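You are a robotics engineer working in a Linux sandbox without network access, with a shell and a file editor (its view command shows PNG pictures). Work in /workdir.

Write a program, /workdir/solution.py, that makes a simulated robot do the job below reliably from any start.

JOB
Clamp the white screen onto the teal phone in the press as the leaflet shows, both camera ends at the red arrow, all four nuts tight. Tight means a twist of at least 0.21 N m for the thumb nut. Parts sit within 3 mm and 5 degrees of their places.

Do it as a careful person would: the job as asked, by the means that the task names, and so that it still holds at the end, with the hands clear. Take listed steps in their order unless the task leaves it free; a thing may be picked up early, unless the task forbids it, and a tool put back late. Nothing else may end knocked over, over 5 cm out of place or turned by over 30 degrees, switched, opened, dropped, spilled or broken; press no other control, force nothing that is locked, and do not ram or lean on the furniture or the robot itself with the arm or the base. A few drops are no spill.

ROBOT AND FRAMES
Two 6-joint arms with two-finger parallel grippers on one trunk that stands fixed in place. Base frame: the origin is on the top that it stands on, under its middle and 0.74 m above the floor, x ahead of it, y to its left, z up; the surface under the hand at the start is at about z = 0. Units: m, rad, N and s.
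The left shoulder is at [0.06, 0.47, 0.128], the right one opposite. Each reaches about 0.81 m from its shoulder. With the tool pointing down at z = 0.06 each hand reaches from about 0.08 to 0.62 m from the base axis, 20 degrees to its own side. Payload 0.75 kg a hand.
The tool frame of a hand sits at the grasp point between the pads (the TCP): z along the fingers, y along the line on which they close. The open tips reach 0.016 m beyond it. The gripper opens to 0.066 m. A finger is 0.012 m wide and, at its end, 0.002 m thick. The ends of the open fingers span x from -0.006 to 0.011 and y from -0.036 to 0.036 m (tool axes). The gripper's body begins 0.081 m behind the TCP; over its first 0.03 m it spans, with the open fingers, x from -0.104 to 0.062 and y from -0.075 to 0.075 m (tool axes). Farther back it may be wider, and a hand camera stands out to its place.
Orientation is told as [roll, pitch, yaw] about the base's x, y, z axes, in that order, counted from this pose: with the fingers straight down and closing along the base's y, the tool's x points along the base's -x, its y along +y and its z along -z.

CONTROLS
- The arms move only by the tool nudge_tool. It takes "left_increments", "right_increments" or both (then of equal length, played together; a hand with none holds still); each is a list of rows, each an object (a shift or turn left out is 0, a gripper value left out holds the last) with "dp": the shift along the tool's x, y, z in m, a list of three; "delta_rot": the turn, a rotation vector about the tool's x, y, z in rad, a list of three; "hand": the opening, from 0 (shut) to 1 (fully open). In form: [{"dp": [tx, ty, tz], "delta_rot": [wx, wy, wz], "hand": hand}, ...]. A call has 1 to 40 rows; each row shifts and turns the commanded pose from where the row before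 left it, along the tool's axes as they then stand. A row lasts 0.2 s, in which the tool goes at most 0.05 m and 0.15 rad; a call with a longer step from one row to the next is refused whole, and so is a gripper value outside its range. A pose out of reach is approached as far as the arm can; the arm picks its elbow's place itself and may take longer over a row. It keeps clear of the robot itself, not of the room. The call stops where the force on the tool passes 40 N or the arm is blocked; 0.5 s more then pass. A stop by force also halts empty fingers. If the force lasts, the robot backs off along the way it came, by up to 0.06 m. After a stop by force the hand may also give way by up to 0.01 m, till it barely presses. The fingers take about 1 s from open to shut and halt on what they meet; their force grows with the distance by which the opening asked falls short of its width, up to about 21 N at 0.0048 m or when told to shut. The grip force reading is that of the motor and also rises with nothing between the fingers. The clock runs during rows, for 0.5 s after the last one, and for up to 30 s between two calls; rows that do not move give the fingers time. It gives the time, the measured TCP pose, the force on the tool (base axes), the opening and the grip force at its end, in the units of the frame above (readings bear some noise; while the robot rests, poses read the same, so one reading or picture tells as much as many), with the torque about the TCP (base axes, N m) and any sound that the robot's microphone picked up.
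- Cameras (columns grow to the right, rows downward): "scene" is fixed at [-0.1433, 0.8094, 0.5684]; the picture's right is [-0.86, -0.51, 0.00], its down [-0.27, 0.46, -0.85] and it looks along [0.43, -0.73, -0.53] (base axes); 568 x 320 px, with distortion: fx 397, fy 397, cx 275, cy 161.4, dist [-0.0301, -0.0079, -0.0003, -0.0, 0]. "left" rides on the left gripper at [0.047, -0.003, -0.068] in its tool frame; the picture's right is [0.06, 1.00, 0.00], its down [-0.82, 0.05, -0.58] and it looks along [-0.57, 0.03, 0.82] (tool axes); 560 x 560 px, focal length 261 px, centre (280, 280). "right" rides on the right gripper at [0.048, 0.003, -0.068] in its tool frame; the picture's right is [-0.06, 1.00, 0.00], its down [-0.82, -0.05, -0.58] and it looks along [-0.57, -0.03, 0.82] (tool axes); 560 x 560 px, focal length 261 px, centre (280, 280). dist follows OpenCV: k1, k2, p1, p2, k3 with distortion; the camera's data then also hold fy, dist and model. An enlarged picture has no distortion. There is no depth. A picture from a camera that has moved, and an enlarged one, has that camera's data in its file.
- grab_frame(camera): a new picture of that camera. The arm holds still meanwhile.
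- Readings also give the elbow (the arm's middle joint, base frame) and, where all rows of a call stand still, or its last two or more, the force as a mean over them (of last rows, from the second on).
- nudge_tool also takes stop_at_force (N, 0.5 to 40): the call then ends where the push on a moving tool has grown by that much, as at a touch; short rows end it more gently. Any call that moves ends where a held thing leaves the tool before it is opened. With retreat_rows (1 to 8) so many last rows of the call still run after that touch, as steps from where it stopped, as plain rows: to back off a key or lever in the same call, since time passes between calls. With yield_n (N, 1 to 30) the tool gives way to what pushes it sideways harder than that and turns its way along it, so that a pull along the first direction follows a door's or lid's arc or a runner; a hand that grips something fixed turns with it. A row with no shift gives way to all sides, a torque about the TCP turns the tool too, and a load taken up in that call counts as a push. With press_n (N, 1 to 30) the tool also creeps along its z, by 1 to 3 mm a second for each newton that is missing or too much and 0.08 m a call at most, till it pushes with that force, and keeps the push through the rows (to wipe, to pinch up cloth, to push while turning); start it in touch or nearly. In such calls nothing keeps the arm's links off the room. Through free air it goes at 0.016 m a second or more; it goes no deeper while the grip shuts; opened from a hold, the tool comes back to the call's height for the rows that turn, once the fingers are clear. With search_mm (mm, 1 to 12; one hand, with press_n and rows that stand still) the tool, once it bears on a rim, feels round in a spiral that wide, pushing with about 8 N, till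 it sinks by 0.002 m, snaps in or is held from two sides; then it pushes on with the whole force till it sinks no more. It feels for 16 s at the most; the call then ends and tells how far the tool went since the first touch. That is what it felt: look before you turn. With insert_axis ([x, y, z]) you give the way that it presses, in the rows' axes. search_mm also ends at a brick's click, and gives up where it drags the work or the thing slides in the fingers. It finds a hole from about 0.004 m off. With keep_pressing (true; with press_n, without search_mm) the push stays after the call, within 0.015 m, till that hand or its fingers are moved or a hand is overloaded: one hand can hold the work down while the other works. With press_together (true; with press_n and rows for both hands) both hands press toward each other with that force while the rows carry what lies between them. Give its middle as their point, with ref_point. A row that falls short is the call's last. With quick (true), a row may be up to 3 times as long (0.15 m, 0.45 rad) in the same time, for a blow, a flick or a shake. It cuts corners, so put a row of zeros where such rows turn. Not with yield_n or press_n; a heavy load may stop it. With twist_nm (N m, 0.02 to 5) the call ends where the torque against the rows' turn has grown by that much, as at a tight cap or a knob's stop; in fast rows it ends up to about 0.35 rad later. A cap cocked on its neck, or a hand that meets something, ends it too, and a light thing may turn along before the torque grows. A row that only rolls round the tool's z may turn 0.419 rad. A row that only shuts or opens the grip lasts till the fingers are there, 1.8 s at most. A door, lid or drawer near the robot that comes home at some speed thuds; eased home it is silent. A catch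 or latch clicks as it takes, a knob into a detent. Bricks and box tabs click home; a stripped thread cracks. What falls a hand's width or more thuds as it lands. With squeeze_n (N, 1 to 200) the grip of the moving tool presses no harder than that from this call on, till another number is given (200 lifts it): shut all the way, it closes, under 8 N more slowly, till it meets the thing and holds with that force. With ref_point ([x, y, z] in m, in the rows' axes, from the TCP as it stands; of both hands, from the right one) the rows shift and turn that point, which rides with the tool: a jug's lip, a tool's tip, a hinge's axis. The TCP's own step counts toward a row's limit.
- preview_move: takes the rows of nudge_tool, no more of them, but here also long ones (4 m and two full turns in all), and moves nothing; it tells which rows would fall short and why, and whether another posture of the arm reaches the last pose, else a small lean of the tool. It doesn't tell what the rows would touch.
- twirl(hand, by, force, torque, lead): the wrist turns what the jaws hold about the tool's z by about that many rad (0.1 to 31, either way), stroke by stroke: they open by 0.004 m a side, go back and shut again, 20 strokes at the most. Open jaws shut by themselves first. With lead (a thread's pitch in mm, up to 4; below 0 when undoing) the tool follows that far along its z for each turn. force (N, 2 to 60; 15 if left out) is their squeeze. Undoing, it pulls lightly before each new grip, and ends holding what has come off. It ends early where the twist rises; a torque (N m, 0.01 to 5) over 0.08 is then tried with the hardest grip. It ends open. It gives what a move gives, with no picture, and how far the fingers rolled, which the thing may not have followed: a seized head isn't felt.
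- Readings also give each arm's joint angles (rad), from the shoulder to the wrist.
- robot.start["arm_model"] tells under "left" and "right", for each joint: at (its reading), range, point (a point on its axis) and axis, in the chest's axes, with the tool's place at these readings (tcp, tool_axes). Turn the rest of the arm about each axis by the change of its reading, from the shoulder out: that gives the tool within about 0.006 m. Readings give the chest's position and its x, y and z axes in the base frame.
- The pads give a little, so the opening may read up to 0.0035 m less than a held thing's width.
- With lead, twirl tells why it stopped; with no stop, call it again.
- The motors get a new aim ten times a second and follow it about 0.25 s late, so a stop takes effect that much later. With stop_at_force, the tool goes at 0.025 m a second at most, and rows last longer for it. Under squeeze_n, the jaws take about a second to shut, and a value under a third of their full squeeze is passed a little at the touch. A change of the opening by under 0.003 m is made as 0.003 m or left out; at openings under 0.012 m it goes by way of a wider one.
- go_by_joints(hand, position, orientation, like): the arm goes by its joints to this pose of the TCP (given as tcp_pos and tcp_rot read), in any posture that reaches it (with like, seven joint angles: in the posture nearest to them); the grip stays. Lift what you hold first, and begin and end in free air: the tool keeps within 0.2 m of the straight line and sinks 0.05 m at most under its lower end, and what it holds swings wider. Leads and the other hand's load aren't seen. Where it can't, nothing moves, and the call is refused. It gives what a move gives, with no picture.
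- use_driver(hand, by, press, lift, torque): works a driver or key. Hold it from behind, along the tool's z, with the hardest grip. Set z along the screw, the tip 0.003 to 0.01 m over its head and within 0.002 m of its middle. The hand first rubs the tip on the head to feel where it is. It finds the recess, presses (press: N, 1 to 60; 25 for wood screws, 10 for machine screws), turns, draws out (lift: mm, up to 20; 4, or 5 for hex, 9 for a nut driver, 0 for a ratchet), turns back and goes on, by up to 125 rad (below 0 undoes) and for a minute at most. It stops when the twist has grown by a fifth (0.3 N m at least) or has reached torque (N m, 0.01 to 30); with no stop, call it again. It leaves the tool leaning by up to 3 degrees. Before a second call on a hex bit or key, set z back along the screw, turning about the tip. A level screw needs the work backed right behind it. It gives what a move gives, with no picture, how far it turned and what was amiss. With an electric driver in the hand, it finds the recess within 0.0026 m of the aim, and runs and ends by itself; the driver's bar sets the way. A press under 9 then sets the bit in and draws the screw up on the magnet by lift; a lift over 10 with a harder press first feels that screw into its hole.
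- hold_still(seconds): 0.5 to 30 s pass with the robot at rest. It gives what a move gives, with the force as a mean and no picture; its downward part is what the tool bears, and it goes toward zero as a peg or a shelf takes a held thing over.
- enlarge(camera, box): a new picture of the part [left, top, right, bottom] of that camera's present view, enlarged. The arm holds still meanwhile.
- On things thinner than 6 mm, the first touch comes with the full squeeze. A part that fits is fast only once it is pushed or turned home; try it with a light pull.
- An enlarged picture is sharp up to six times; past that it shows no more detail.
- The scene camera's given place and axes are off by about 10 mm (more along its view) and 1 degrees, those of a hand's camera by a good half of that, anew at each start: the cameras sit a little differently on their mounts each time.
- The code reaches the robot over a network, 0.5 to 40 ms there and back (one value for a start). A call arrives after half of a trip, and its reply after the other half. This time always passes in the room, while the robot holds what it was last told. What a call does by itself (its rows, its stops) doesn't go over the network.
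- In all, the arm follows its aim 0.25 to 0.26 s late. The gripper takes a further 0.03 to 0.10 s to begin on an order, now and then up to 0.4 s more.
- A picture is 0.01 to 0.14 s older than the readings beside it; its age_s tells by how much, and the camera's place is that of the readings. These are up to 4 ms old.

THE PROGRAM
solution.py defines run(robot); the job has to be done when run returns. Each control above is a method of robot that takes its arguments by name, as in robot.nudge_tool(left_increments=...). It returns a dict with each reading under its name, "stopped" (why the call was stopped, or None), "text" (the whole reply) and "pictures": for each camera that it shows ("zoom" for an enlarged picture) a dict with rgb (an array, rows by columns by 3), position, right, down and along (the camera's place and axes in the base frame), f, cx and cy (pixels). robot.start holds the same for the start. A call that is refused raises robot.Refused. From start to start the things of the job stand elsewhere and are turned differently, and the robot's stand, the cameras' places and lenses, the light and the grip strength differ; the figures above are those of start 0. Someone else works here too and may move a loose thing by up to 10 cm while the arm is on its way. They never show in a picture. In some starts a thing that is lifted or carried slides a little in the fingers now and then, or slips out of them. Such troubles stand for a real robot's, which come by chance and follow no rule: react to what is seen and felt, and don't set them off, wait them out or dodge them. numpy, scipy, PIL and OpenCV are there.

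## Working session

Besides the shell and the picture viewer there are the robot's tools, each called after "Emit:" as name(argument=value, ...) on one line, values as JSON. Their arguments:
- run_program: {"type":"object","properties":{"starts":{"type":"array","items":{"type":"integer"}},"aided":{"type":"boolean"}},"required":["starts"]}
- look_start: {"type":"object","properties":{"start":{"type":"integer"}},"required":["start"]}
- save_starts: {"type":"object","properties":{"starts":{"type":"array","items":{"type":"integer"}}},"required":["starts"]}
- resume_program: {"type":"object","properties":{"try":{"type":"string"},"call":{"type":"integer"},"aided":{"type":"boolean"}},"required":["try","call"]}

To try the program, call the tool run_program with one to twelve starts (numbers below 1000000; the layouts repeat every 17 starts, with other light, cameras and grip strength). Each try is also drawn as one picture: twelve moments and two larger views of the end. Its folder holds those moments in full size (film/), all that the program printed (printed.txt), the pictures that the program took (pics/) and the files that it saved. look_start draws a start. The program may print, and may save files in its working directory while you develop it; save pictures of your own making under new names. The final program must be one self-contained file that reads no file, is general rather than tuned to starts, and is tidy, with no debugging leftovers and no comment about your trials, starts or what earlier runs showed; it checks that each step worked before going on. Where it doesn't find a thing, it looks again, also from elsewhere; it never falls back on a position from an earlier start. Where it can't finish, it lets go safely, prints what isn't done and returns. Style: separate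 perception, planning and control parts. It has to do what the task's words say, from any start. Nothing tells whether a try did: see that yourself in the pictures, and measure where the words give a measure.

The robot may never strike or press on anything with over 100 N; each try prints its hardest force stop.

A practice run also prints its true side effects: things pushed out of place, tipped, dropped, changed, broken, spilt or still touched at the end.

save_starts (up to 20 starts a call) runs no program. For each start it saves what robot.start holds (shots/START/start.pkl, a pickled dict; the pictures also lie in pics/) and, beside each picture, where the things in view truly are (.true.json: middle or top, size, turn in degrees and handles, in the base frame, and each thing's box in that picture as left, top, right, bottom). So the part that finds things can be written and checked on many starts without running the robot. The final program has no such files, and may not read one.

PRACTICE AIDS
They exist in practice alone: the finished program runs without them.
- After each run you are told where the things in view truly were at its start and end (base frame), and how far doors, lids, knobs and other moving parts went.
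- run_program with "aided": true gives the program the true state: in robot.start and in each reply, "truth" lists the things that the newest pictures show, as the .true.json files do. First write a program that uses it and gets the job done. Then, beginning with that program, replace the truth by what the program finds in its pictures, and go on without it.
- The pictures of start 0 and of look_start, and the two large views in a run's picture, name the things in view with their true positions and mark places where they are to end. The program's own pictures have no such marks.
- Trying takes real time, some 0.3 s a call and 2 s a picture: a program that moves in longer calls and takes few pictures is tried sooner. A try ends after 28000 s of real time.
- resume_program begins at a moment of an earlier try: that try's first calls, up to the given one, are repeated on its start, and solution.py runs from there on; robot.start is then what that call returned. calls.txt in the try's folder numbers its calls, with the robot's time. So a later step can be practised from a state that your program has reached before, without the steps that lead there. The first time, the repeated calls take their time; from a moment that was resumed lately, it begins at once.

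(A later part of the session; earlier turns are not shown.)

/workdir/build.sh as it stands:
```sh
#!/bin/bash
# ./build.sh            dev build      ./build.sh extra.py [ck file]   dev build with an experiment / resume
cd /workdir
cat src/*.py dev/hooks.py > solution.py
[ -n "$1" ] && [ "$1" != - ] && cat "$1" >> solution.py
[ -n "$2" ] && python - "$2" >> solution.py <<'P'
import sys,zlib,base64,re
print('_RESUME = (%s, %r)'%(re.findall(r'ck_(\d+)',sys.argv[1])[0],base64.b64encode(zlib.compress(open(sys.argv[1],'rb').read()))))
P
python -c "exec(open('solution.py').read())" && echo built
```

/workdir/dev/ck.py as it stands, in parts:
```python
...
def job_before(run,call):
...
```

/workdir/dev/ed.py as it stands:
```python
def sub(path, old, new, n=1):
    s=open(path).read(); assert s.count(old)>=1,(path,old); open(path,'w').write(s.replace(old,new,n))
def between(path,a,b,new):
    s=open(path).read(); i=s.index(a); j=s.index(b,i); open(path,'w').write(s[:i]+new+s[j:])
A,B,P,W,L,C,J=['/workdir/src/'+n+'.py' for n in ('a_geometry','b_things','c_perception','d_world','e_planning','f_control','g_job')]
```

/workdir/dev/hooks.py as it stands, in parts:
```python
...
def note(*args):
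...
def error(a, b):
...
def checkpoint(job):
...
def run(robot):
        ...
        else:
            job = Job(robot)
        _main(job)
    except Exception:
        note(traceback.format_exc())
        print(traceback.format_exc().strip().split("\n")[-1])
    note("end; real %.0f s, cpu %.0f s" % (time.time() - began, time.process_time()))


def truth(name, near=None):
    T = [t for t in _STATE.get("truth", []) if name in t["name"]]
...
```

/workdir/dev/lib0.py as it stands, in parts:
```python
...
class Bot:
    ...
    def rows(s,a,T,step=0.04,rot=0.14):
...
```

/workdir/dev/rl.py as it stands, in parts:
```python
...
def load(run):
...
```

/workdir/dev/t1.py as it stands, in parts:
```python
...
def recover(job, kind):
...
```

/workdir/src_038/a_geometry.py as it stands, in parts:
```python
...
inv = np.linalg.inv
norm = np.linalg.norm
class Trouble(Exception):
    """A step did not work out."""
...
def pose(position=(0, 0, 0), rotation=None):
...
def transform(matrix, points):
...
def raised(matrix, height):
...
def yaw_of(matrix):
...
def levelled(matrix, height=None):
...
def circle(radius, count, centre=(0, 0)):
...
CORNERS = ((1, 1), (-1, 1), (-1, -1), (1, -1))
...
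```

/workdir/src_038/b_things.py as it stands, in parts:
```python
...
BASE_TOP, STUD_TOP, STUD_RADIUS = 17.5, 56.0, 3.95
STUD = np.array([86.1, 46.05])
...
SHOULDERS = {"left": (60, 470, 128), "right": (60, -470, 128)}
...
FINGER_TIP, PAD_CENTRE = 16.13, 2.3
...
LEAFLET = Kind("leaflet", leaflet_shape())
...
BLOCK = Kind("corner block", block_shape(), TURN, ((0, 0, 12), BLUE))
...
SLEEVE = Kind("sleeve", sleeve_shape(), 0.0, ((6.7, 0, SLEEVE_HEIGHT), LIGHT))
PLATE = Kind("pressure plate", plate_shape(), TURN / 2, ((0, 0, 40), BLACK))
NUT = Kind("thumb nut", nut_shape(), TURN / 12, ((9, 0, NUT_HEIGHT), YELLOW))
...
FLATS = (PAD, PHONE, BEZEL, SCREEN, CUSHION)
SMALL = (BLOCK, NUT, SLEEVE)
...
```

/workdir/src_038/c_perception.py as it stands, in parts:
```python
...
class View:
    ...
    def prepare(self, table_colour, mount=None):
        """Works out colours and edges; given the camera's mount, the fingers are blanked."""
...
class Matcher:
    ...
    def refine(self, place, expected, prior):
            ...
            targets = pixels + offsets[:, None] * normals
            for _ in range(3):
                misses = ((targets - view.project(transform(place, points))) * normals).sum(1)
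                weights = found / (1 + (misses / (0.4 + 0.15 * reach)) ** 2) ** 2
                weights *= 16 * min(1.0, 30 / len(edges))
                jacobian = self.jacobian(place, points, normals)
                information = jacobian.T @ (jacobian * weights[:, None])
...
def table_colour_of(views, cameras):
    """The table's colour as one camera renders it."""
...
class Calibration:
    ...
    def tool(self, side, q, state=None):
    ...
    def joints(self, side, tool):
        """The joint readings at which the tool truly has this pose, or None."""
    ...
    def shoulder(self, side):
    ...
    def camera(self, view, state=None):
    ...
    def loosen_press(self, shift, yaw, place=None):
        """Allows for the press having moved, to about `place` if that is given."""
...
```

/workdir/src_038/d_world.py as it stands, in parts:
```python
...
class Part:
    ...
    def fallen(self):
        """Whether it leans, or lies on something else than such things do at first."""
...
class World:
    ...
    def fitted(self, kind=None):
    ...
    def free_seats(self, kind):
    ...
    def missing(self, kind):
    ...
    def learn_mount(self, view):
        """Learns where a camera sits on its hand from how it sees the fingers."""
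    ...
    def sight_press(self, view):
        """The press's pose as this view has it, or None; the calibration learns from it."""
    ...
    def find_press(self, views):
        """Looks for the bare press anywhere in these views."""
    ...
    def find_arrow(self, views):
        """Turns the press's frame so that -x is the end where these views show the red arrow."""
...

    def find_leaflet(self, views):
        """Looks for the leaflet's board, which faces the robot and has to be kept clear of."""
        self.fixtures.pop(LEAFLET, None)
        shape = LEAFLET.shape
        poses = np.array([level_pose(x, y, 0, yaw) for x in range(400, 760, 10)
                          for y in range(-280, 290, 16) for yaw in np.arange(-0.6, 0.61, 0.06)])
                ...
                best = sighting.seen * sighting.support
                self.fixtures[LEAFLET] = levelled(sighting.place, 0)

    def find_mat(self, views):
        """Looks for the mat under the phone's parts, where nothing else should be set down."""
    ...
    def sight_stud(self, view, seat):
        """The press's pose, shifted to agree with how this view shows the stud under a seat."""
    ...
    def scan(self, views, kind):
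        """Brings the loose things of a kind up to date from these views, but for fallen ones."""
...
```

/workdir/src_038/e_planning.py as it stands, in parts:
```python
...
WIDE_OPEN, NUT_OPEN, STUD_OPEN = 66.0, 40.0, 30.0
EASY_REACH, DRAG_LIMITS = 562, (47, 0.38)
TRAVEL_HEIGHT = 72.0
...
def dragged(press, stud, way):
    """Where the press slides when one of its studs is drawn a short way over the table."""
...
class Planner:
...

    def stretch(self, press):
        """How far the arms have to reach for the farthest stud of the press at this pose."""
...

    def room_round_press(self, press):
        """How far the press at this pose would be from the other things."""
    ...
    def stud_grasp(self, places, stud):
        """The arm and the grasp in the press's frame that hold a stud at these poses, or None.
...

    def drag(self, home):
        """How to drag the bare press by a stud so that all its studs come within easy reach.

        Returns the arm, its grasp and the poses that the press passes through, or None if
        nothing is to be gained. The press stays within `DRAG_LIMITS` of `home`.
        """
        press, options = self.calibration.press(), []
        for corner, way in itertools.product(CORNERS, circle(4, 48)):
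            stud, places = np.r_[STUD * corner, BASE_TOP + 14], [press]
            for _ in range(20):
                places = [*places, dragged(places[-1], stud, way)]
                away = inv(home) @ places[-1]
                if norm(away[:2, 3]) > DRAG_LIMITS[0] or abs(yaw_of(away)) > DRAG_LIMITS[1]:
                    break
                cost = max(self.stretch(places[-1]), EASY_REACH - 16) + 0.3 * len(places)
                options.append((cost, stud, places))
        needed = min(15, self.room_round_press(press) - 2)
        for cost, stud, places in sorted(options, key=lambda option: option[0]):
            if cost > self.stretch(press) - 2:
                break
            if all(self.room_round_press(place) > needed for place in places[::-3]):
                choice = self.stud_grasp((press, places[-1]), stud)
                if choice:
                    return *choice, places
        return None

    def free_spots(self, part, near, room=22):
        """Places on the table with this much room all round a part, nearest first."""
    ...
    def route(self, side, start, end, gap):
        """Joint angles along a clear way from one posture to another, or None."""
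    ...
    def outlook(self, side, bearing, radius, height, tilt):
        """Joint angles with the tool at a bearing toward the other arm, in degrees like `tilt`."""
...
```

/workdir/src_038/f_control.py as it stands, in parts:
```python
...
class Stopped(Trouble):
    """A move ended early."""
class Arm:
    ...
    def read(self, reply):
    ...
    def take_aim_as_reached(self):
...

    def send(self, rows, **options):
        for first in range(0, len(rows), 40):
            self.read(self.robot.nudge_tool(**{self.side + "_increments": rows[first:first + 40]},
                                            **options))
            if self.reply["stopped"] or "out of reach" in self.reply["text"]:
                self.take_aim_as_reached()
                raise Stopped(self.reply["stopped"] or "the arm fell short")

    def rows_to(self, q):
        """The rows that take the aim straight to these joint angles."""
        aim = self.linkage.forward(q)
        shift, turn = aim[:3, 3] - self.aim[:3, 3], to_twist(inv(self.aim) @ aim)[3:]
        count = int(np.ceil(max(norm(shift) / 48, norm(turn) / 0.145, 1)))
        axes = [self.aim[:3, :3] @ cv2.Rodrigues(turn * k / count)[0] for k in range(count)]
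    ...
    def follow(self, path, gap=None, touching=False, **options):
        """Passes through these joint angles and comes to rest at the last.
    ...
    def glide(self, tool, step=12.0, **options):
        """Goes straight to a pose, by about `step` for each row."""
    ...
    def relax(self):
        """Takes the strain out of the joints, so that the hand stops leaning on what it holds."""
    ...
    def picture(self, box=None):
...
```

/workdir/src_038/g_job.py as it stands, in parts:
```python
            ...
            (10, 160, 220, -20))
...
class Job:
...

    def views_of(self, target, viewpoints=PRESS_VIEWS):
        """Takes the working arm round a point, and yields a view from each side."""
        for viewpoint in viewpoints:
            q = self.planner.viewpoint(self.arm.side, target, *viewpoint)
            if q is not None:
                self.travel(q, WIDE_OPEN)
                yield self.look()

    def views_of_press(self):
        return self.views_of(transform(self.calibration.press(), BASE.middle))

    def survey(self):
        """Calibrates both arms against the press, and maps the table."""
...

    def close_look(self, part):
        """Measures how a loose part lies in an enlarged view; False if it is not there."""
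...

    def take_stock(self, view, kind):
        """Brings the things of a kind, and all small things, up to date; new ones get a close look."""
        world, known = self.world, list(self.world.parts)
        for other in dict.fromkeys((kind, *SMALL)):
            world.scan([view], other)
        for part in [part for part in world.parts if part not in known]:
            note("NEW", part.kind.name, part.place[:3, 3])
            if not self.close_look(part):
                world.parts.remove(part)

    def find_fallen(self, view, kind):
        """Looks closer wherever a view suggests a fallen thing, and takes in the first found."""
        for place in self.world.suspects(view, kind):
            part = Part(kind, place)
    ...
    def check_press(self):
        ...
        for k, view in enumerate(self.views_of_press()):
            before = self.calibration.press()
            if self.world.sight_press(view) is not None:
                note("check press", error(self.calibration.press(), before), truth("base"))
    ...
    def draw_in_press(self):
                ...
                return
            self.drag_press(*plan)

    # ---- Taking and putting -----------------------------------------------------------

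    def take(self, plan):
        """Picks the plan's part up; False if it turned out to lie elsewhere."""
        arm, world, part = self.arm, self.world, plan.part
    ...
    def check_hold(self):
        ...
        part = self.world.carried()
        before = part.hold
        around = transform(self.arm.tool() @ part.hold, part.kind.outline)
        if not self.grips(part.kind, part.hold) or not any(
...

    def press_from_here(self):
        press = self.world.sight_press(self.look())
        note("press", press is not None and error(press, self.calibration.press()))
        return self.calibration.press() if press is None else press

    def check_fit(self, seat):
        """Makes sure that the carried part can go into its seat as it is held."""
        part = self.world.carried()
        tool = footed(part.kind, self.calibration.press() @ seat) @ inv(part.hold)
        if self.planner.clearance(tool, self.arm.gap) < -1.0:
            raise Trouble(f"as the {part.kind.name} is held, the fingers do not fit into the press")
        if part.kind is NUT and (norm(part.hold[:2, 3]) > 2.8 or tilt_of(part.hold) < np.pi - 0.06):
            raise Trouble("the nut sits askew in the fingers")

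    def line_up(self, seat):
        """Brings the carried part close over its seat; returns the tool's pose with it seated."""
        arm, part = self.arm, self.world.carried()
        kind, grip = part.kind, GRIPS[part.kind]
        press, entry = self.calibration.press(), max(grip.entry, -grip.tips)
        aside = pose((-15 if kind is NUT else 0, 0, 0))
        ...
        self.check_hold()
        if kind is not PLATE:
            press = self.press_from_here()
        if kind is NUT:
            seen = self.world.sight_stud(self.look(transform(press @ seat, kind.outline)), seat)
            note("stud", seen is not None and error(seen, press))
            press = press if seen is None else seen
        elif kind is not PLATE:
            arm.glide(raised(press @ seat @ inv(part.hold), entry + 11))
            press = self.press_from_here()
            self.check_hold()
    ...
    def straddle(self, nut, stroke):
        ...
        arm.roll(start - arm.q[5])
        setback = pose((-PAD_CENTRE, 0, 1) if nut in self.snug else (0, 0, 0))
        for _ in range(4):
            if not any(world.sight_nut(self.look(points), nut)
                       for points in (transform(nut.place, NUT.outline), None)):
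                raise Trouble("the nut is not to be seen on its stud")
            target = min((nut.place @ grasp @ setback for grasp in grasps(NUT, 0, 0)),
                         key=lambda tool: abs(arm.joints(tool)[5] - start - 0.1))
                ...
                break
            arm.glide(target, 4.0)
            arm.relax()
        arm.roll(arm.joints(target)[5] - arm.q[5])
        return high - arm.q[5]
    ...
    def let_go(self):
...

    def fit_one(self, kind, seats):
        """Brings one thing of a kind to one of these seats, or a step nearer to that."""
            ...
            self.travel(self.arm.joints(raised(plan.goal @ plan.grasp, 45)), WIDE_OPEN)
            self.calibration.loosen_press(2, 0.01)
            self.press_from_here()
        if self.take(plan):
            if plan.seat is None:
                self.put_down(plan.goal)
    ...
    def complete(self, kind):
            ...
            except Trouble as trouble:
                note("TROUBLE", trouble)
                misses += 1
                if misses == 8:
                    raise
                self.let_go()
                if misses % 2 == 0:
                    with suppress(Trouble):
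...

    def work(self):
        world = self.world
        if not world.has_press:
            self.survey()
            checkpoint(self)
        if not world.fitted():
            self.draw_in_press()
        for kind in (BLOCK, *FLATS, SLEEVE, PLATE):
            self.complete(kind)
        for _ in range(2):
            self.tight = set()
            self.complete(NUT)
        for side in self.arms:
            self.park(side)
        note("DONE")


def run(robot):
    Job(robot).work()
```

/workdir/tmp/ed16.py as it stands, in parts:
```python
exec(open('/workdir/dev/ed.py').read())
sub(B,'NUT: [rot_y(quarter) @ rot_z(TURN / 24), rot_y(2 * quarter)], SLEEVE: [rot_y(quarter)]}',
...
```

```bash
cd /workdir && cat > tmp/s3.py <<'E'
exec(open('/workdir/dev/ck.py').read())
import sys
run,a,b,side=sys.argv[1],int(sys.argv[2]),int(sys.argv[3]),sys.argv[4]
log=load(run)
for i,n,qa,q,aim,M,r in joints(log,side):
    if a<=i<=b: print(i,n,'z %.1f aimz %.1f'%(M[2,3],aim[2,3]),'lead',np.round((qa-q)*1000),'gap %.1f'%(r[side+'_finger_gap']*1e3),r[side+'_wrist_force'],r['stopped'], 'q',q if i==a else '')
E
bash tmp/o.sh 038_start49 880 985 "PLAN|start|nut z|down" | cut -c1-120; python tmp/s3.py 038_start49 930 985 right;python tmp/s3.py 038_start49 930 985 left
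```

```text
[881 1209s] PLAN thumb nut right cost 0.03 tilt 0 table [200. 0.]
[899 1238s] put down [201.53 -0.81 -0. ] [ 0. -0. 1.] [ 1.5 -0.8 0.1 -0.03 -0.13 -0. ]
[902 1242s] PLAN thumb nut left cost 0.06 tilt 0 seat [376.8 125.38]
[930 1281s] down [-0.2 0.36 7.21 -0.02 -0.02 -0.52]
[934 1286s] started 5.83 [(([261., -29., 57.]), 101.0, 0, [0.049, 0.064])]
[940 1294s] nut z 54.69 [ 0.55 -0.91 -3.79] [(([261., -29., 57.]), 101.0, 0, [0.049, 0.064])]
[944 1297s] nut z 54.50 [-0.24 0.05 -5.71] [(([261., -29., 57.]), 101.0, 0, [0.049, 0.064])]
[948 1301s] nut z 54.62 [ 0.28 0.59 -5.55] [(([261., -29., 57.]), 101.0, 0, [0.049, 0.064])]
[952 1304s] nut z 54.81 [-0.88 0.18 -4.82] [(([261., -29., 57.]), 101.0, 0, [0.049, 0.064])]
[961 1319s] nut z 53.63 [-0.7 -0.24 -4.54] [(([261., -29., 57.]), 101.0, 0, [0.049, 0.064])]
[965 1322s] nut z 53.60 [-0.62 0.92 -5.63] [(([261., -29., 57.]), 101.0, 0, [0.049, 0.064])]
[969 1326s] nut z 53.64 [ 0.49 -0.36 -3.89] [(([261., -29., 57.]), 101.0, 0, [0.049, 0.064])]
[973 1329s] nut z 53.80 [-0.05 -0.38 -3.64] [(([261., -29., 57.]), 101.0, 0, [0.049, 0.064])]
[982 1344s] nut z 52.78 [ 0.2 -1.91 -2.82] [(([261., -29., 57.]), 101.0, 0, [0.049, 0.064])]
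930 4 z 71.1 aimz 55.3 lead [  4.  28.  10.  -6. -12.  -1.] gap 25.0 [-2.7, 1.9, 17.7] None q [-0.83  0.47  1.44  0.01  1.22 -2.61]
931 15 z 68.6 aimz 55.3 lead [ 2. 25.  6. -4. -6.  8.] gap 25.0 [-0.4, 2.1, 15.7] None q 
932 3 z 69.0 aimz 85.6 lead [  3. -23. -20.  -3.  20.   5.] gap 25.0 [-4.1, 4.0, -17.8] None q 
933 1 z 69.1 aimz 85.6 lead [  3. -23. -20.  -3.  19.   5.] gap 25.0 [-2.9, 2.4, -18.0] None q 
935 2 z 68.9 aimz 69.7 lead [ 1.  1. -5. -3.  5.  3.] gap 25.0 [-1.6, 0.9, -2.1] None q 
936 2 z 69.0 aimz 69.7 lead [ 1.  0. -3. -1.  2.  3.] gap 35.0 [-1.5, 0.8, -0.3] None q 
937 2 z 69.0 aimz 69.7 lead [ 1.  0. -3. -1.  2.  3.] gap 40.0 [-0.3, 0.8, -0.6] None q 
938 15 z 69.1 aimz 69.7 lead [ 2.  0. -3. -3.  2. -4.] gap 40.0 [-6.0, 7.5, -1.6] None q 
939 1 z 69.3 aimz 69.7 lead [ 2.  0. -2. -3.  2. -2.] gap 40.0 [-5.9, 7.3, -2.4] None q 
941 4 z 67.2 aimz 80.5 lead [ -3. -31.   5.   5.   1.   1.] gap 40.0 [11.2, -11.7, -1.4] None q 
942 2 z 67.1 aimz 67.7 lead [ 1.  1. -3. -0.  5.  0.] gap 40.0 [-8.1, 8.9, -2.7] None q 
943 1 z 67.2 aimz 67.7 lead [ 1.  2. -5. -2.  7.  1.] gap 40.0 [-7.7, 7.3, -2.7] None q 
945 4 z 67.8 aimz 82.8 lead [ -3. -29.  -5.  -0.   5.  -9.] gap 40.0 [2.3, -2.2, -5.5] None q 
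946 2 z 67.8 aimz 68.3 lead [ 1.  0. -2. -1.  6. -3.] gap 40.0 [5.6, -5.6, 1.7] None q 
947 1 z 67.5 aimz 68.3 lead [ 1.  1. -4. -1.  7. -3.] gap 40.0 [4.9, -5.0, 3.3] None q 
949 4 z 68.2 aimz 82.5 lead [ -0. -29.  -2.  -6.   3.  -8.] gap 40.0 [4.3, -4.4, -6.4] None q 
950 2 z 68.4 aimz 68.7 lead [ 1.  3. -5. -2.  5.  1.] gap 40.0 [-4.1, 4.4, -1.9] None q 
951 1 z 68.4 aimz 68.7 lead [ 1.  3. -5. -2.  5.  1.] gap 40.0 [-4.0, 4.8, -0.8] None q 
953 4 z 68.7 aimz 83.2 lead [  6. -29.  -4.  -3.  -3.  -1.] gap 40.0 [4.2, -5.4, -3.1] None q 
954 2 z 68.7 aimz 69.2 lead [ 1.  1. -4. -1.  4.  0.] gap 40.0 [-0.6, -0.6, -0.5] None q 
955 2 z 68.7 aimz 69.2 lead [ 1.  1. -4. -1.  4.  5.] gap 40.0 [-0.4, 2.3, -0.7] None q 
956 2 z 68.7 aimz 69.2 lead [-0.  1. -4. -1.  5. -1.] gap 27.5 [-1.5, 3.1, 0.0] None q 
957 14 z 67.6 aimz 68.2 lead [ 1.  3. -7. -1. 10. -5.] gap 26.2 [3.8, -4.8, 3.9] None q 
958 2 z 67.5 aimz 68.2 lead [ 1.  2. -6.  0.  7. -6.] gap 40.3 [2.8, -3.5, 2.2] None q 
959 15 z 67.5 aimz 68.2 lead [ 2.  2. -6. -1.  5. -5.] gap 40.3 [-0.7, 1.6, 1.2] None q 
960 1 z 67.5 aimz 68.2 lead [ 2.  2. -5. -1.  5. -5.] gap 40.3 [-1.4, 1.0, 1.0] None q 
962 5 z 66.3 aimz 79.3 lead [  4. -28.   0.  -1.   2.   4.] gap 40.3 [8.1, -8.5, -2.8] None q 
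963 2 z 66.3 aimz 67.4 lead [ 1.  1. -6. -2.  8. -0.] gap 40.3 [-3.7, 4.0, -1.0] None q 
964 1 z 66.4 aimz 67.4 lead [ 1.  2. -6. -2.  8. -0.] gap 40.3 [-4.5, 4.1, -0.6] None q 
966 4 z 68.2 aimz 84.4 lead [  2. -25. -15.  -3.  11.   7.] gap 40.3 [1.2, -0.4, -6.3] None q 
967 2 z 68.2 aimz 69.4 lead [ 1.  2. -7. -3. 11. -1.] gap 40.3 [1.2, -1.0, 0.5] None q 
968 1 z 68.2 aimz 69.4 lead [ 0.  0. -5. -1.  9. -2.] gap 40.3 [-1.5, 0.7, 0.1] None q 
970 3 z 68.5 aimz 82.0 lead [  1. -26.  -4.  -4.   6.   7.] gap 40.3 [0.3, 1.2, -6.0] None q 
971 2 z 68.7 aimz 69.7 lead [ 2.  2. -8. -2. 10. -1.] gap 40.3 [2.8, -2.1, 2.5] None q 
972 1 z 68.6 aimz 69.7 lead [ 3.  3. -9. -4. 12.  0.] gap 40.3 [2.8, -2.2, 2.1] None q 
974 3 z 69.2 aimz 83.2 lead [  6. -25.  -7.  -6.  10.   3.] gap 40.3 [1.7, -1.9, -5.5] None q 
975 2 z 69.3 aimz 70.4 lead [ 1.  1. -5. -1.  4.  4.] gap 40.3 [-0.7, 1.4, 0.8] None q 
976 2 z 69.5 aimz 70.4 lead [ 1.  1. -5. -0.  9.  7.] gap 40.3 [3.7, -3.5, 1.8] None q 
977 2 z 69.6 aimz 70.4 lead [ 2. -0. -3. -1.  3.  1.] gap 27.5 [-6.6, 6.3, -0.2] None q 
978 14 z 68.6 aimz 69.5 lead [ 2.  2. -6. -6.  5. 13.] gap 27.5 [-3.9, 4.5, 0.3] None q 
979 2 z 68.7 aimz 69.5 lead [ 1.  0. -3. -4.  3.  7.] gap 40.5 [-4.3, 6.0, -0.6] None q 
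980 15 z 68.5 aimz 69.5 lead [ 3. -0. -3. -3.  5. -0.] gap 40.5 [-0.4, -0.5, 1.5] None q 
981 1 z 68.4 aimz 69.5 lead [ 3.  0. -4. -3.  6. -0.] gap 40.5 [-0.4, -0.7, 1.1] None q 
983 3 z 67.8 aimz 79.1 lead [  3. -25.   2.  -1.   9.  -7.] gap 40.5 [8.7, -9.6, -3.2] None q 
984 2 z 67.5 aimz 69.1 lead [-0.  1. -7.  1. 11.  3.] gap 40.5 [5.4, -5.3, 2.9] None q 
985 1 z 67.3 aimz 69.1 lead [-0.  1. -8.  1. 12.  3.] gap 40.5 [4.7, -3.9, 2.1] None q 
```

```bash
cd /workdir && for r in runs/038_* runs/035_*; do echo $r $(grep -c "\] press False" $r/out.txt) $(grep -c "\] press " $r/out.txt) $(grep -c "stud False" $r/out.txt) $(grep -c "NEW" $r/out.txt); done; grep -h -B6 "\] press False" runs/038_*/out.txt | grep -E "PLAN|press False|take" | cut -c1-100 | head -20; grep -h "NEW" -A2 runs/038_*/out.txt | cut -c1-120 | head -60; python -m pyflakes --version; python -m pycodestyle --version; python --version
```

```text
runs/038_start34 0 31 0 0
runs/038_start39 0 35 0 0
runs/038_start41 0 34 0 0
runs/038_start44 0 31 0 1
runs/038_start46 1 32 0 0
runs/038_start49 0 31 0 1
runs/035_start17 0 31 0 4
runs/035_start22 0 24 0 20
runs/035_start24 0 34 0 4
runs/035_start27 0 6 0 1
runs/035_start29 0 7 0 7
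runs/035_start32 0 6 0 2
[701 930s] take thumb nut at [225.23 -34.6    0.12] err [ 0.36 -0.75 -2.77  0.28 -0.31 -0.1 ]
[710 945s] press False
[648 870s] NEW thumb nut [  56.86 -215.17    0.  ]
[650 871s] PLAN thumb nut right cost 0.43 tilt 0 seat [372.88 -27.31]
[653 874s] change [-1.27  0.83 -0.67] [ 0.   -0.   -0.49]
--
[609 854s] NEW sleeve [ 477.69 -116.98    0.  ]
[611 856s] DOUBT sleeve None
[611 856s] FOUND sup 0.77 col 1.00 seen 0.90 (array([ 484.79, -118.73,    6.84]), array([-0.97, -0.07,  0.24]))
Python 3.13.15
python3.13: No module named pyflakes
python3.13: No module named pycodestyle
```

```bash
cd /workdir && python tmp/v.py 038_start49 3 480 609 611 && cp tmp/a.png tmp/b.png && python tmp/v.py 038_start46 2 480 710 712 && python - <<'E'
import cv2,numpy as np
a=cv2.imread('/workdir/tmp/b.png')[:480,:960];b=cv2.imread('/workdir/tmp/a.png')[:480,:960];cv2.imwrite('/workdir/tmp/a.png',np.vstack([a,b]))
E
bash tmp/o.sh 038_start46 700 725
```

```text
[701 930s] take thumb nut at [225.23 -34.6 0.12] err [ 0.36 -0.75 -2.77 0.28 -0.31 -0.1 ]
[705 935s] hold [-0.17 -0.01 -0.05 -0.18 0.03 -0.07] gap 25.9 
[706 943s] arrived [-0.18 -0.89 10.52 -1.8 -0.12 0.1 ] bend 1.22
[708 944s] hold [ 0.03 -0.02 0.08 -0.12 0.03 9.41] gap 25.2 
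[710 945s] press False
[712 946s] stud [-0.92 -0.47 -0.35 0. 0. 0. ]
[712 946s] ready [-2.59 14.46 35.12 -1.82 -0.14 -9.31] [ 1.71 -0.03 16.9 ]
[716 951s] above [-0.47 -0.82 10.41 -0.08 0.09 -0.01]
[717 952s] down [-0.47 0.49 7.01 -0.03 -0.01 0.17]
[721 957s] hold [-1.39 0.05 -0.34 -0.26 0.2 -2.26] gap 24.8 
[721 957s] started 5.68 [(([392., 120., 62.]), -39.0, 0, [0.055, 0.07])]
```

View /workdir/tmp/a.png

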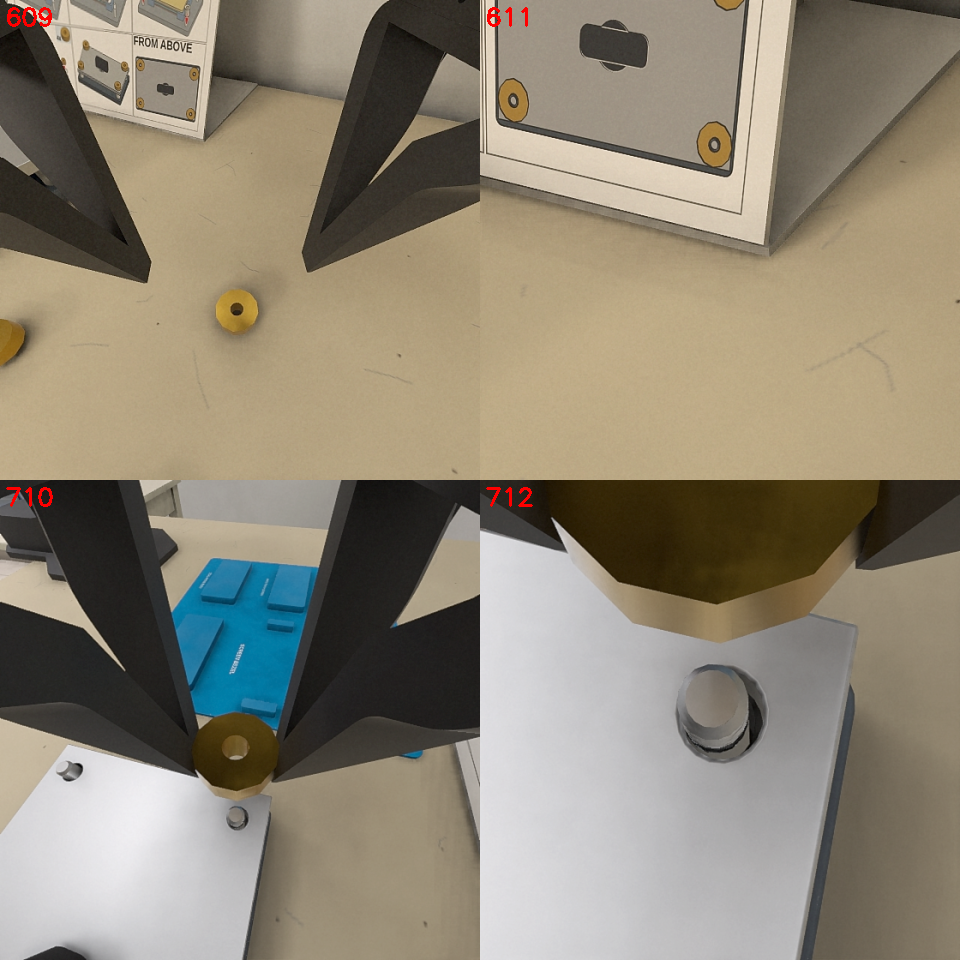

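```bash
cd /workdir && cat > tmp/s4.py <<'E'
import glob,re,sys
for f in sorted(glob.glob('/workdir/runs/0[23]*/out.txt')):
    t=open(f).read()
    if 'DONE' not in t: continue
    st=re.findall(r'stretch ([\d.]+) \[(.*?)\] (.*)',t)
    if len(st)<2: continue
    cp=re.findall(r'check press .*?array\(\[(.*?)\]\), (-?[\d.]+)',t)
    print(f.split('/')[-2],[(s[0],[round(float(x),1) for x in (s[1].split()[i] for i in (0,1,5))]) for s in st],cp[0],cp[-1])
E
python tmp/s4.py
```

```text
027_start4 [('587.26', [0.0, 0.0, 0.0]), ('547.24', [-4.3, 32.7, 8.2])] ('388., -35.,  28.', '-82.0') ('388., -35.,  28.', '-82.0')
030_start13 [('596.88', [0.0, 0.0, 0.0]), ('565.74', [-22.7, 6.2, 12.6]), ('549.74', [-39.8, 13.8, 7.7])] ('421., -29.,  28.', '107.0') ('401., -23.,  28.', '101.0')
030_start14 [('569.51', [0.0, 0.0, 0.0]), ('541.85', [-16.4, 6.8, 8.8])] ('338., -65.,  28.', '100.0') ('337., -66.,  28.', '100.0')
030_start16 [('609.16', [0.0, 0.0, 0.0]), ('575.26', [-44.4, -13.2, 8.0]), ('572.97', [-42.5, -9.3, 10.9])] ('354., -13.,  28.', '6.0') ('355., -10.,  28.', '8.0')
035_start24 [('573.51', [0.0, 0.0, 0.0]), ('547.1', [-9.4, 15.8, 4.8])] ('290., -16.,  28.', '0.0') ('288., -18.,  28.', '0.0')
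038_start41 [('573.67', [0.0, 0.0, 0.0]), ('547.26', [-10.6, 15.9, 4.4])] ('289., -16.,  28.', '0.0') ('288., -18.,  28.', '-1.0')
038_start46 [('608.51', [0.0, 0.0, 0.0]), ('540.69', [-31.3, -29.3, -15.3])] ('351.,  32.,  28.', '-88.0') ('350.,  32.,  28.', '-87.0')
```

```bash
cd /workdir && cat > tmp/e1.py <<'E'
exec(open('/workdir/dev/ed.py').read())
# refused calls
sub(C,'''    def send(self, rows, **options):
        for first in range(0, len(rows), 40):
            self.read(self.robot.nudge_tool(**{self.side + "_increments": rows[first:first + 40]},
                                            **options))
            if self.reply["stopped"] or "out of reach" in self.reply["text"]:
                self.take_aim_as_reached()
                raise Stopped(self.reply["stopped"] or "the arm fell short")
''','''    def send(self, rows, **options):
        for first in range(0, len(rows), 40):
            try:
                self.read(self.robot.nudge_tool(
                    **{self.side + "_increments": rows[first:first + 40]}, **options))
                short = "out of reach" in self.reply["text"] and "the arm fell short"
                reason = self.reply["stopped"] or short
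            except self.robot.Refused as refusal:
                reason = f"a move was refused: {refusal}"
            if reason:
                self.take_aim_as_reached()
                raise Stopped(reason)
''')
between(J,"    def views_of(self, target","    def views_of_press(self):",'''    def views_of(self, target, viewpoints=PRESS_VIEWS):
        """Takes the working arm round a point, and yields a view from each side it can get to."""
        arm, planner = self.arm, self.planner
        for viewpoint in viewpoints:
            q = planner.viewpoint(arm.side, target, *viewpoint)
            path = None if q is None else planner.route(arm.side, arm.q, q, WIDE_OPEN)
            if path:
                arm.follow(path, gap=WIDE_OPEN)
                yield self.look()

''')
between(J,"    def survey(self):","    def close_look(self, part):",'''    def look_over_table(self, swing):
        """Views of the whole table from both hands, whose outlooks are swung by `swing` degrees."""
        world, views = self.world, []
        for side in self.arms:
            arm, own = self.use(side), []
            for bearing, *outlook in OUTLOOKS:
                self.travel(self.planner.outlook(side, bearing + swing, *outlook))
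                own.append(arm.picture())
            world.table_colours[side] = table_colour_of(
                own, [self.calibration.camera(view) for view in own])
            for view in own[:3]:
                world.learn_mount(view)
            views += [world.prepare(view) for view in own]
        return views

    def survey(self):
        """Calibrates both arms against the press, and maps the table."""
        world, views = self.world, []
        for swing in (0, -16, -8):
            fresh = self.look_over_table(swing)
            views += fresh
            if world.has_press or world.find_press(fresh):
                for view in [view for view in fresh if world.sight_press(view) is None]:
                    world.sight_press(view)
                world.find_arrow(views)
                if world.find_leaflet(views):
                    break
        if not world.has_press:
            raise Trouble("the press is not to be seen")
        for side in reversed(self.arms):
            self.use(side)
            for view in self.views_of_press():
                world.sight_press(view)
                views.append(view)
        if not world.find_arrow(views):
            raise Trouble("the press's red arrow is not to be seen")
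        world.find_leaflet(views)
        world.find_mat(views)
        for kind in (PLATE, *FLATS, *SMALL):
            world.scan(views, kind)

''')
sub(W,'''        self.fixtures.pop(LEAFLET, None)
        shape = LEAFLET.shape
''','''        before, shape = self.fixtures.pop(LEAFLET, None), LEAFLET.shape
''')
sub(W,'''                self.fixtures[LEAFLET] = levelled(sighting.place, 0)
''','''                before = levelled(sighting.place, 0)
        if before is not None:
            self.fixtures[LEAFLET] = before
        return before is not None
''')
s=open(W).read();i=s.index("    def find_leaflet");j=s.index("    def find_mat")
open(W,'w').write(s[:i]+s[i:j].replace("before","found")+s[j:])
between(J,"    def take_stock(self, view, kind):","    def find_fallen(self, view, kind):",'''    def take_stock(self, view, kind):
        """Brings a kind and all small things up to date; what is new gets a close look."""
        world, known = self.world, list(self.world.parts)
        for other in filter(world.free_seats, dict.fromkeys((kind, *SMALL))):
            world.scan([view], other)
        new = [part for part in world.parts if part not in known]
        world.parts = [part for part in world.parts if part in known]
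        for part in new:
            note("NEW", part.kind.name, part.place[:3, 3])
            if self.close_look(part) and (not part.fallen() or world.missing(part.kind)):
                world.parts.append(part)

''')
between(J,"    def press_from_here(self):","    def check_fit(self, seat):",'''    def press_from_here(self):
        """The press's pose as the hand's camera has it from where it is."""
        press = self.world.sight_press(self.look())
        note("press", press is not None and error(press, self.calibration.press()))
        if press is None:
            raise Trouble("the press is not where it was")
        return press

    def stud_from_here(self, seat):
        """The press's pose as the hand's camera has the stud under a seat, or else all of it."""
        whole = self.world.sight_press(self.look())
        place = (self.calibration.press() if whole is None else whole) @ seat
        press = self.world.sight_stud(self.look(transform(place, NUT.outline)), seat)
        note("stud", press is not None and error(press @ seat, place), whole is not None)
        if press is None and whole is None:
            raise Trouble("the press is not where it was")
        return whole if press is None else press

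''')
sub(J,'''        if kind is not PLATE:
            press = self.press_from_here()
        if kind is NUT:
            seen = self.world.sight_stud(self.look(transform(press @ seat, kind.outline)), seat)
            note("stud", seen is not None and error(seen, press))
            press = press if seen is None else seen
        elif kind is not PLATE:
            arm.glide(raised(press @ seat @ inv(part.hold), entry + 11))
''','''        if kind is NUT:
            press = self.stud_from_here(seat)
        elif kind is not PLATE:
            arm.glide(raised(self.press_from_here() @ seat @ inv(part.hold), entry + 11))
''')
sub(J,'''            self.calibration.loosen_press(2, 0.01)
            self.press_from_here()
''','''            self.calibration.loosen_press(2, 0.01)
            if self.world.sight_press(self.look()) is None:
                self.check_press()
''')
sub(J,'''            self.drag_press(*plan)
''','''            try:
                self.drag_press(*plan)
            except Trouble as trouble:
                self.recover(trouble)
                self.check_press()
''')
sub(J,'''        setback = pose((-PAD_CENTRE, 0, 1) if nut in self.snug else (0, 0, 0))
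''','''        setback, sag = pose((-PAD_CENTRE, 0, 1) if nut in self.snug else (0, 0, 0)), 0.0
''')
sub(J,'''            arm.glide(target, 4.0)
            arm.relax()
''','''            arm.glide(raised(target, sag), 4.0)
            arm.relax()
            sag = np.clip(sag + 0.7 * (target - arm.tool())[2, 3], 0, 6)
''')
sub(J,'''    def fit_one(self, kind, seats):''','''    def recover(self, trouble):
        note("TROUBLE", trouble)
        print(f"Trying again: {trouble}.")
        self.let_go()

    def fit_one(self, kind, seats):''')
sub(J,'''                note("TROUBLE", trouble)
                misses += 1
                if misses == 8:
                    raise
                self.let_go()
''','''                misses += 1
                if misses == 8:
                    raise
                self.recover(trouble)
''')
between(J,"    def work(self):","def run(robot):",'''    def work(self):
        if not self.world.has_press:  # DEV
            self.survey()
            checkpoint(self)
        if not self.world.fitted():  # DEV
            self.draw_in_press()
        for kind in (BLOCK, *FLATS, SLEEVE, PLATE, NUT):
            self.complete(kind)
        self.tight.clear()  # Each nut may have eased the others, so all are gone over again.
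        self.complete(NUT)
        for side in self.arms:
            self.park(side)
        note("DONE")

    def give_up(self):
        """Lets go, takes the hands clear as far as that can be done, and tells what is left."""
        self.let_go()
        for side in self.arms:
            with suppress(Trouble):
                self.park(side)
        for kind in (BLOCK, *FLATS, SLEEVE, PLATE, NUT):
            left = len(self.world.free_seats(kind)) + bool(self.unchecked and self.unchecked.kind is kind)
            if left:
                print(f"Not done: {left} x {kind.name} not in place.")
        if not self.done(NUT):
            print(f"Not done: {4 - len(self.tight)} of the 4 nuts not found tight.")


''')
sub(J,'''    Job(robot).work()
''','''    job = Job(robot)
    try:
        job.work()
    except Exception as trouble:
        print(f"Giving up: {trouble}.")
        job.give_up()
    else:
        print("Done: the press is loaded and all four nuts are tight.")
''')
E
python tmp/e1.py && cat > tmp/x1.py <<'E'


def _main(job):
    global DRAG_LIMITS, EASY_REACH
    DRAG_LIMITS, EASY_REACH = (75, 0.38), 540
    job.survey()
    job.draw_in_press()
    job.give_up()
E
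./build.sh tmp/x1.py
```

```text
built
```

```bash
cd /workdir && cat > tmp/e1.py <<'E'
exec(open('/workdir/dev/ed.py').read())
between(L,"    def stretch(self, press):","    def room_round_press(self, press):",'''    def stretch(self, press, home):
        """How far the arms have to reach for the farthest stud of the press at this pose, with a
        heavy toll where it is shifted or turned from `home` by more than `DRAG_LIMITS`."""
        studs, away = transform(press, np.c_[STUD * CORNERS, np.zeros(4)]), inv(home) @ press
        reach = np.min([norm((studs - self.calibration.shoulder(side))[:, :2], axis=1)
                        for side in SHOULDERS], axis=0).max()
        beyond = np.subtract((norm(away[:2, 3]), abs(yaw_of(away))), DRAG_LIMITS)
        return reach + beyond.clip(0) @ (20, 2000)

''')
between(L,"    def drag(self, home):","    def free_spots(self",'''    def drag(self, home):
        """How to drag the bare press by a stud so that all its studs come within easy reach.

        Returns the arm, its grasp and the poses that the press passes through, or None if
        nothing is to be gained.
        """
        press, options = self.calibration.press(), []
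        present = self.stretch(press, home)
        if present < EASY_REACH:
            return None
        for corner, way in itertools.product(CORNERS, circle(4, 48)):
            stud, places = np.r_[STUD * corner, BASE_TOP + 14], [press]
            for _ in range(20):
                places = [*places, dragged(places[-1], stud, way)]
                cost = max(self.stretch(places[-1], home), EASY_REACH - 16) + 0.3 * len(places)
                if cost < present - 2:
                    options.append((cost, stud, places))
        needed = min(15, self.room_round_press(press) - 2)
        for _, stud, places in sorted(options, key=lambda option: option[0]):
            if all(self.room_round_press(place) > needed for place in places[::-3]):
                choice = self.stud_grasp((press, places[-1]), stud)
                if choice:
                    return *choice, places
        return None

''')
sub(L,"EASY_REACH, DRAG_LIMITS = 562, (47, 0.38)","EASY_REACH, DRAG_LIMITS = 562, (46, 0.38)")
sub(J,'''        for _ in range(3):
            plan = self.planner.stretch(self.calibration.press()) > EASY_REACH and self.planner.drag(home)
            note("stretch", self.planner.stretch(self.calibration.press()), error(self.calibration.press(), home), plan and (plan[0], len(plan[2])))
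            if not plan:
''','''        for _ in range(4):
            plan = self.planner.drag(home)
            note("stretch", self.planner.stretch(self.calibration.press(), home), error(self.calibration.press(), home), plan and (plan[0], len(plan[2])))
            if plan is None:
''')
E
python tmp/e1.py && ./build.sh && cat > tmp/s5.py <<'E'
exec(open('/workdir/dev/ck.py').read())
import time
for run in ('030_start16','030_start13','038_start46','038_start41'):
    job=job_before(run,0);home=job.calibration.press();t=time.time();p=job.planner.drag(home)
    print(run,job.planner.stretch(home,home),p and (p[0],len(p[2]),job.planner.stretch(p[2][-1],home),error(p[2][-1],home)),time.time()-t)
E
python tmp/s5.py; head -5 dev/off.py
```

```text
built
030_start16 609.1589704082797 ('left', 14, np.float64(570.8582091940382), array([-43.62,  -7.15,   0.  ,   0.  ,   0.  ,   9.42])) 0.5276012420654297
030_start13 596.8846996223488 ('left', 11, np.float64(559.6150779077745), array([-25.46,   5.52,   0.  ,   0.  ,   0.  ,  10.46])) 0.7721259593963623
038_start46 608.5083591742252 ('left', 15, np.float64(545.9531932168801), array([-30.47, -27.74,   0.  ,   0.  ,   0.  , -13.05])) 0.8082525730133057
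038_start41 573.6712238267396 ('right', 7, np.float64(545.9963916920864), array([-12.97,  16.04,   0.  ,   0.  ,   0.  ,   4.23])) 0.6931188106536865
# offline helpers
import pickle,sys,glob
from PIL import Image
for f in sorted(glob.glob('/workdir/src/*.py')): exec(compile(open(f).read(),f,'exec'))
np.set_printoptions(precision=2,suppress=True,linewidth=170)
```

```bash
cd /workdir && python - <<'E'
exec(open('/workdir/dev/ed.py').read())
sub(J,"            before = self.calibration.press()\n","            before = self.calibration.press()  # DEV\n")
sub(J,"        before = part.hold\n","        before = part.hold  # DEV\n")
E
cat > dev/final.py <<'E'
# writes the stripped program to the given path
import glob,sys,ast,re
lines=''.join(open(f).read() for f in sorted(glob.glob('/workdir/src/*.py'))).split('\n')
out=[];dedent=None
for l in lines:
    ind=len(l)-len(l.lstrip())
    if dedent is not None and (ind<=dedent or not l.strip()): dedent=None
    if l.strip().startswith(('note(','checkpoint(')): continue
    if l.endswith('# DEV'):
        if l.split('#')[0].rstrip().endswith(':'): dedent=ind
        continue
    out.append(l[4:] if dedent is not None else l)
text='\n'.join(out)
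tree=ast.parse(text)
open(sys.argv[1],'w').write(text)
names=[n.id for n in ast.walk(tree) if isinstance(n,ast.Name) and isinstance(n.ctx,ast.Load)]+[n.attr for n in ast.walk(tree) if isinstance(n,ast.Attribute) and isinstance(n.ctx,ast.Load)]
for n in ast.walk(tree):
    if isinstance(n,(ast.FunctionDef,ast.ClassDef)) and n.name not in names and not n.name.startswith('__') and n.name!='run': print('unused def',n.name)
    if isinstance(n,ast.FunctionDef):
        loads={m.id for m in ast.walk(n) if isinstance(m,ast.Name) and isinstance(m.ctx,ast.Load)}
        stores={m.id for m in ast.walk(n) if isinstance(m,ast.Name) and isinstance(m.ctx,ast.Store)}|{a.arg for a in n.args.args}
        if stores-loads-{'_','self'}: print('unused in',n.name,stores-loads-{'_','self'})
for n in tree.body:
    if isinstance(n,ast.Assign):
        for m in ast.walk(n.targets[0]):
            if isinstance(m,ast.Name) and m.id not in names: print('unused global',m.id)
print(len(out),'lines; over 100:',sum(len(l)>100 for l in out),'; over 105:',sum(len(l)>105 for l in out))
assert not re.search(r'\b(note|checkpoint|truth|show|error)\(',text)
g={};exec(text,g)
E
python dev/final.py tmp/final.py && awk 'length>100{print FILENAME":"FNR": "length}' tmp/final.py | wc -l; for f in src/*.py; do awk -v f=$f 'length>100 && !/^ *note\(/{print f":"FNR":"$0}' $f; done
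```

```text
2742 lines; over 100: 50 ; over 105: 16
50
src/b_things.py:422:                NUT: [tipping @ rot_z(TURN / 24) for tipping in (rot_y(0.72), on_side, upside_down)],
src/c_perception.py:19:             (SLATE, (abs(red + 0.2) < 0.11) & (abs(blue - 0.3) < 0.085) & (abs(bright + 0.65) < 0.5)),
src/c_perception.py:90:            pixels = self.project(points @ some[:, :3, :3].transpose(0, 2, 1) + some[:, None, :3, 3])
src/c_perception.py:154:        facing = ~np.r_[self.shape.hides(eye, edges[:, :3], -0.1), self.shape.hides(eye, clear_of_face, 0.5)]
src/c_perception.py:348:        self.slots = {side: slice(3 + k * size, 3 + (k + 1) * size) for k, side in enumerate(mounts)}
src/c_perception.py:407:            gain = self.covariance @ jacobian.T @ inv(jacobian @ self.covariance @ jacobian.T + noise)
src/d_world.py:103:        return lambda state: inv(self.calibration.camera(view, state)) @ self.calibration.press(state)
src/d_world.py:143:            self.calibration.loosen_press(0, 0, self.calibration.press() @ level_pose(0, 0, 0, np.pi))
src/d_world.py:195:            return self.sight(view, kind, lookalikes(kind, part.place), spread(2, 1.5, 0.012, kind.spin(2)), [part])
src/d_world.py:198:            sighting.merit += 0.2  # Its faces look alike, so another attitude must do clearly better.
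src/d_world.py:211:            if (sighting and sighting.good(0.5, 0.7) and kind.bottom(sighting.place) > max(foot[2] - 8, -4)
src/d_world.py:233:            for place, _ in self.candidates([view], kind, height, (), grounds)[:3 if kind in SMALL else 1]:
src/d_world.py:244:        return any(kind.shape.hides(transform(inv(other), eye), transform(inv(other), beyond), 1.0)[0]
src/d_world.py:250:        if any(other.kind is kind and norm(kind.foot(self.place_of(other)) - kind.foot(part.place)) < 14
src/d_world.py:287:        """Measures the place of a nut on its stud, and its height and turn there; False if unseen."""
src/d_world.py:291:                                          spread(1.8, 1.2, 0.012, 0.09)) for turn in (0, 0.17, 0.35))
src/d_world.py:302:                self.matcher(view, part.kind.shape, [part]).visible(inv(camera) @ part.place)[2] > 0.9)
src/d_world.py:318:            sighting = self.sight(view, kind, starts, spread(3, 2, 0.012, kind.spin(6, 0.25)), known)
src/e_planning.py:54:    """The tool's poses in a thing's frame that hold it with this tilt, `ahead` of the hand's axis."""
src/e_planning.py:59:        yield pose((*((x, y) - (axes @ contact)[:2]), grip.tips - tips_of(pose(rotation=axes))), axes)
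src/e_planning.py:72:        tool = pose(heart - axes @ (PAD_CENTRE, 0, FINGER_TIP - (8.5 if kind is BLOCK else 4)), axes)
src/e_planning.py:176:            near = (norm(local[:, :2], axis=1) < kind.radius + 30) & (local[:, 2] < kind.height + 30)
src/e_planning.py:203:        repeats = sum(side == other and norm(to_twist(inv(tool) @ failed) * (1, 1, 1, 100, 100, 100)) < 15
src/e_planning.py:205:        return cost + 0.25 * max(0, 4.5 - room) ** 2 + max(0, 35 - from_stand) ** 2 / 80 + 1.5 * repeats
src/e_planning.py:213:            options.append((self.descent_cost(side, tool, 45, 0, without) + 10 * tilt ** 2, side, tool))
src/e_planning.py:233:            for side, grasp in itertools.product(SHOULDERS, grasps(kind, tilt, 1.2 if kind is NUT else PAD_CENTRE)):
src/e_planning.py:245:        """The next transfer toward a seat, or None; what has fallen may be in the way and goes first."""
src/e_planning.py:262:                                          sorted(parts, key=lambda part: abs(part.place[1, 3])))), None)
src/e_planning.py:281:                    if take == np.inf or first != last and turned[2, 2] < min(part.place[2, 2] + 0.6, 0.9):
src/e_planning.py:285:                        cost = self.descent_cost(side, goal @ grasp, rise_over(kind, goal), width + 7, [part])
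src/e_planning.py:288:        return sorted((option for option in options if option.cost < np.inf), key=lambda option: option.cost)
src/e_planning.py:314:        free = [self.clearance(tool @ level_pose(0, 0, 0, angle), NUT_OPEN, [BASE, *self.world.parts]) > 2
src/e_planning.py:336:        return min(BASE.shape.distance(transform(inv(press) @ place, kind.outline) * (1, 1, 0)).min()
src/e_planning.py:348:            cost = sum(self.descent_cost(side, place @ grasp, 45, STUD_OPEN, [BASE]) for place in places)
src/e_planning.py:386:        rooms = np.min([kind.shape.distance(transform(inv(raised(place, -kind.bottom(place))), points))
src/e_planning.py:391:        """Where an arm can set down the part that it holds: where it lay before, or in a free place."""
src/e_planning.py:451:        inner = linkage.inverse(pose(linkage.shoulder + rot_z(turn) @ (260, 0, 90), tool_axes(turn)))
src/e_planning.py:469:            tool = pose(target - axes @ (eye + distance * np.array([-np.sin(ahead), 0, np.cos(ahead)])),
src/e_planning.py:479:        return self.calibration.linkages[side].inverse(pose(spot, tool_axes(turn, np.radians(tilt))))
src/f_control.py:119:            self.doubt += (0.00015 * norm((path[-1] - start) * (10, 20, 20, 10, 10, 10)) + 0.001) ** 2
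src/f_control.py:122:            self.aim = self.linkage.forward(self.q + likely.clip(middle - 1.8 * bands, middle + 1.8 * bands))
src/f_control.py:130:        self.follow([self.joints(shifted(start @ from_twist(np.r_[0, 0, 0, share * turn]), share * shift))
src/g_job.py:227:                    and self.planner.clearance(footed(kind, part.place) @ plan.grasp, opening, [part]) > 0)
src/g_job.py:296:        part.place = kind.set_at(np.r_[kind.foot(place)[:2], kind.bottom(goal)], at_rest(kind, place[:3, :3]))
src/g_job.py:337:        self.travel(arm.joints(raised(press @ seat @ inv(part.hold), rise_over(kind, seat)) @ aside))
src/g_job.py:392:        """Yields a fitted part's pose in the frame of its seat, as one view after another has it."""
src/g_job.py:414:        spots = np.c_[grip.pushes, np.full(len(grip.pushes), PLATE_THICKNESS if kind is PLATE else kind.height)]
src/g_job.py:458:        seat = level_pose(*seat[:3, 3], yaw_of(inv(press) @ tool @ level_pose(0, 0, 0, low) @ nut.hold))
src/g_job.py:616:        if kind is PLATE and plan.seat is not None and not overlaps(kind, plan.part.place, plan.goal):
src/g_job.py:708:            left = len(self.world.free_seats(kind)) + bool(self.unchecked and self.unchecked.kind is kind)
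```

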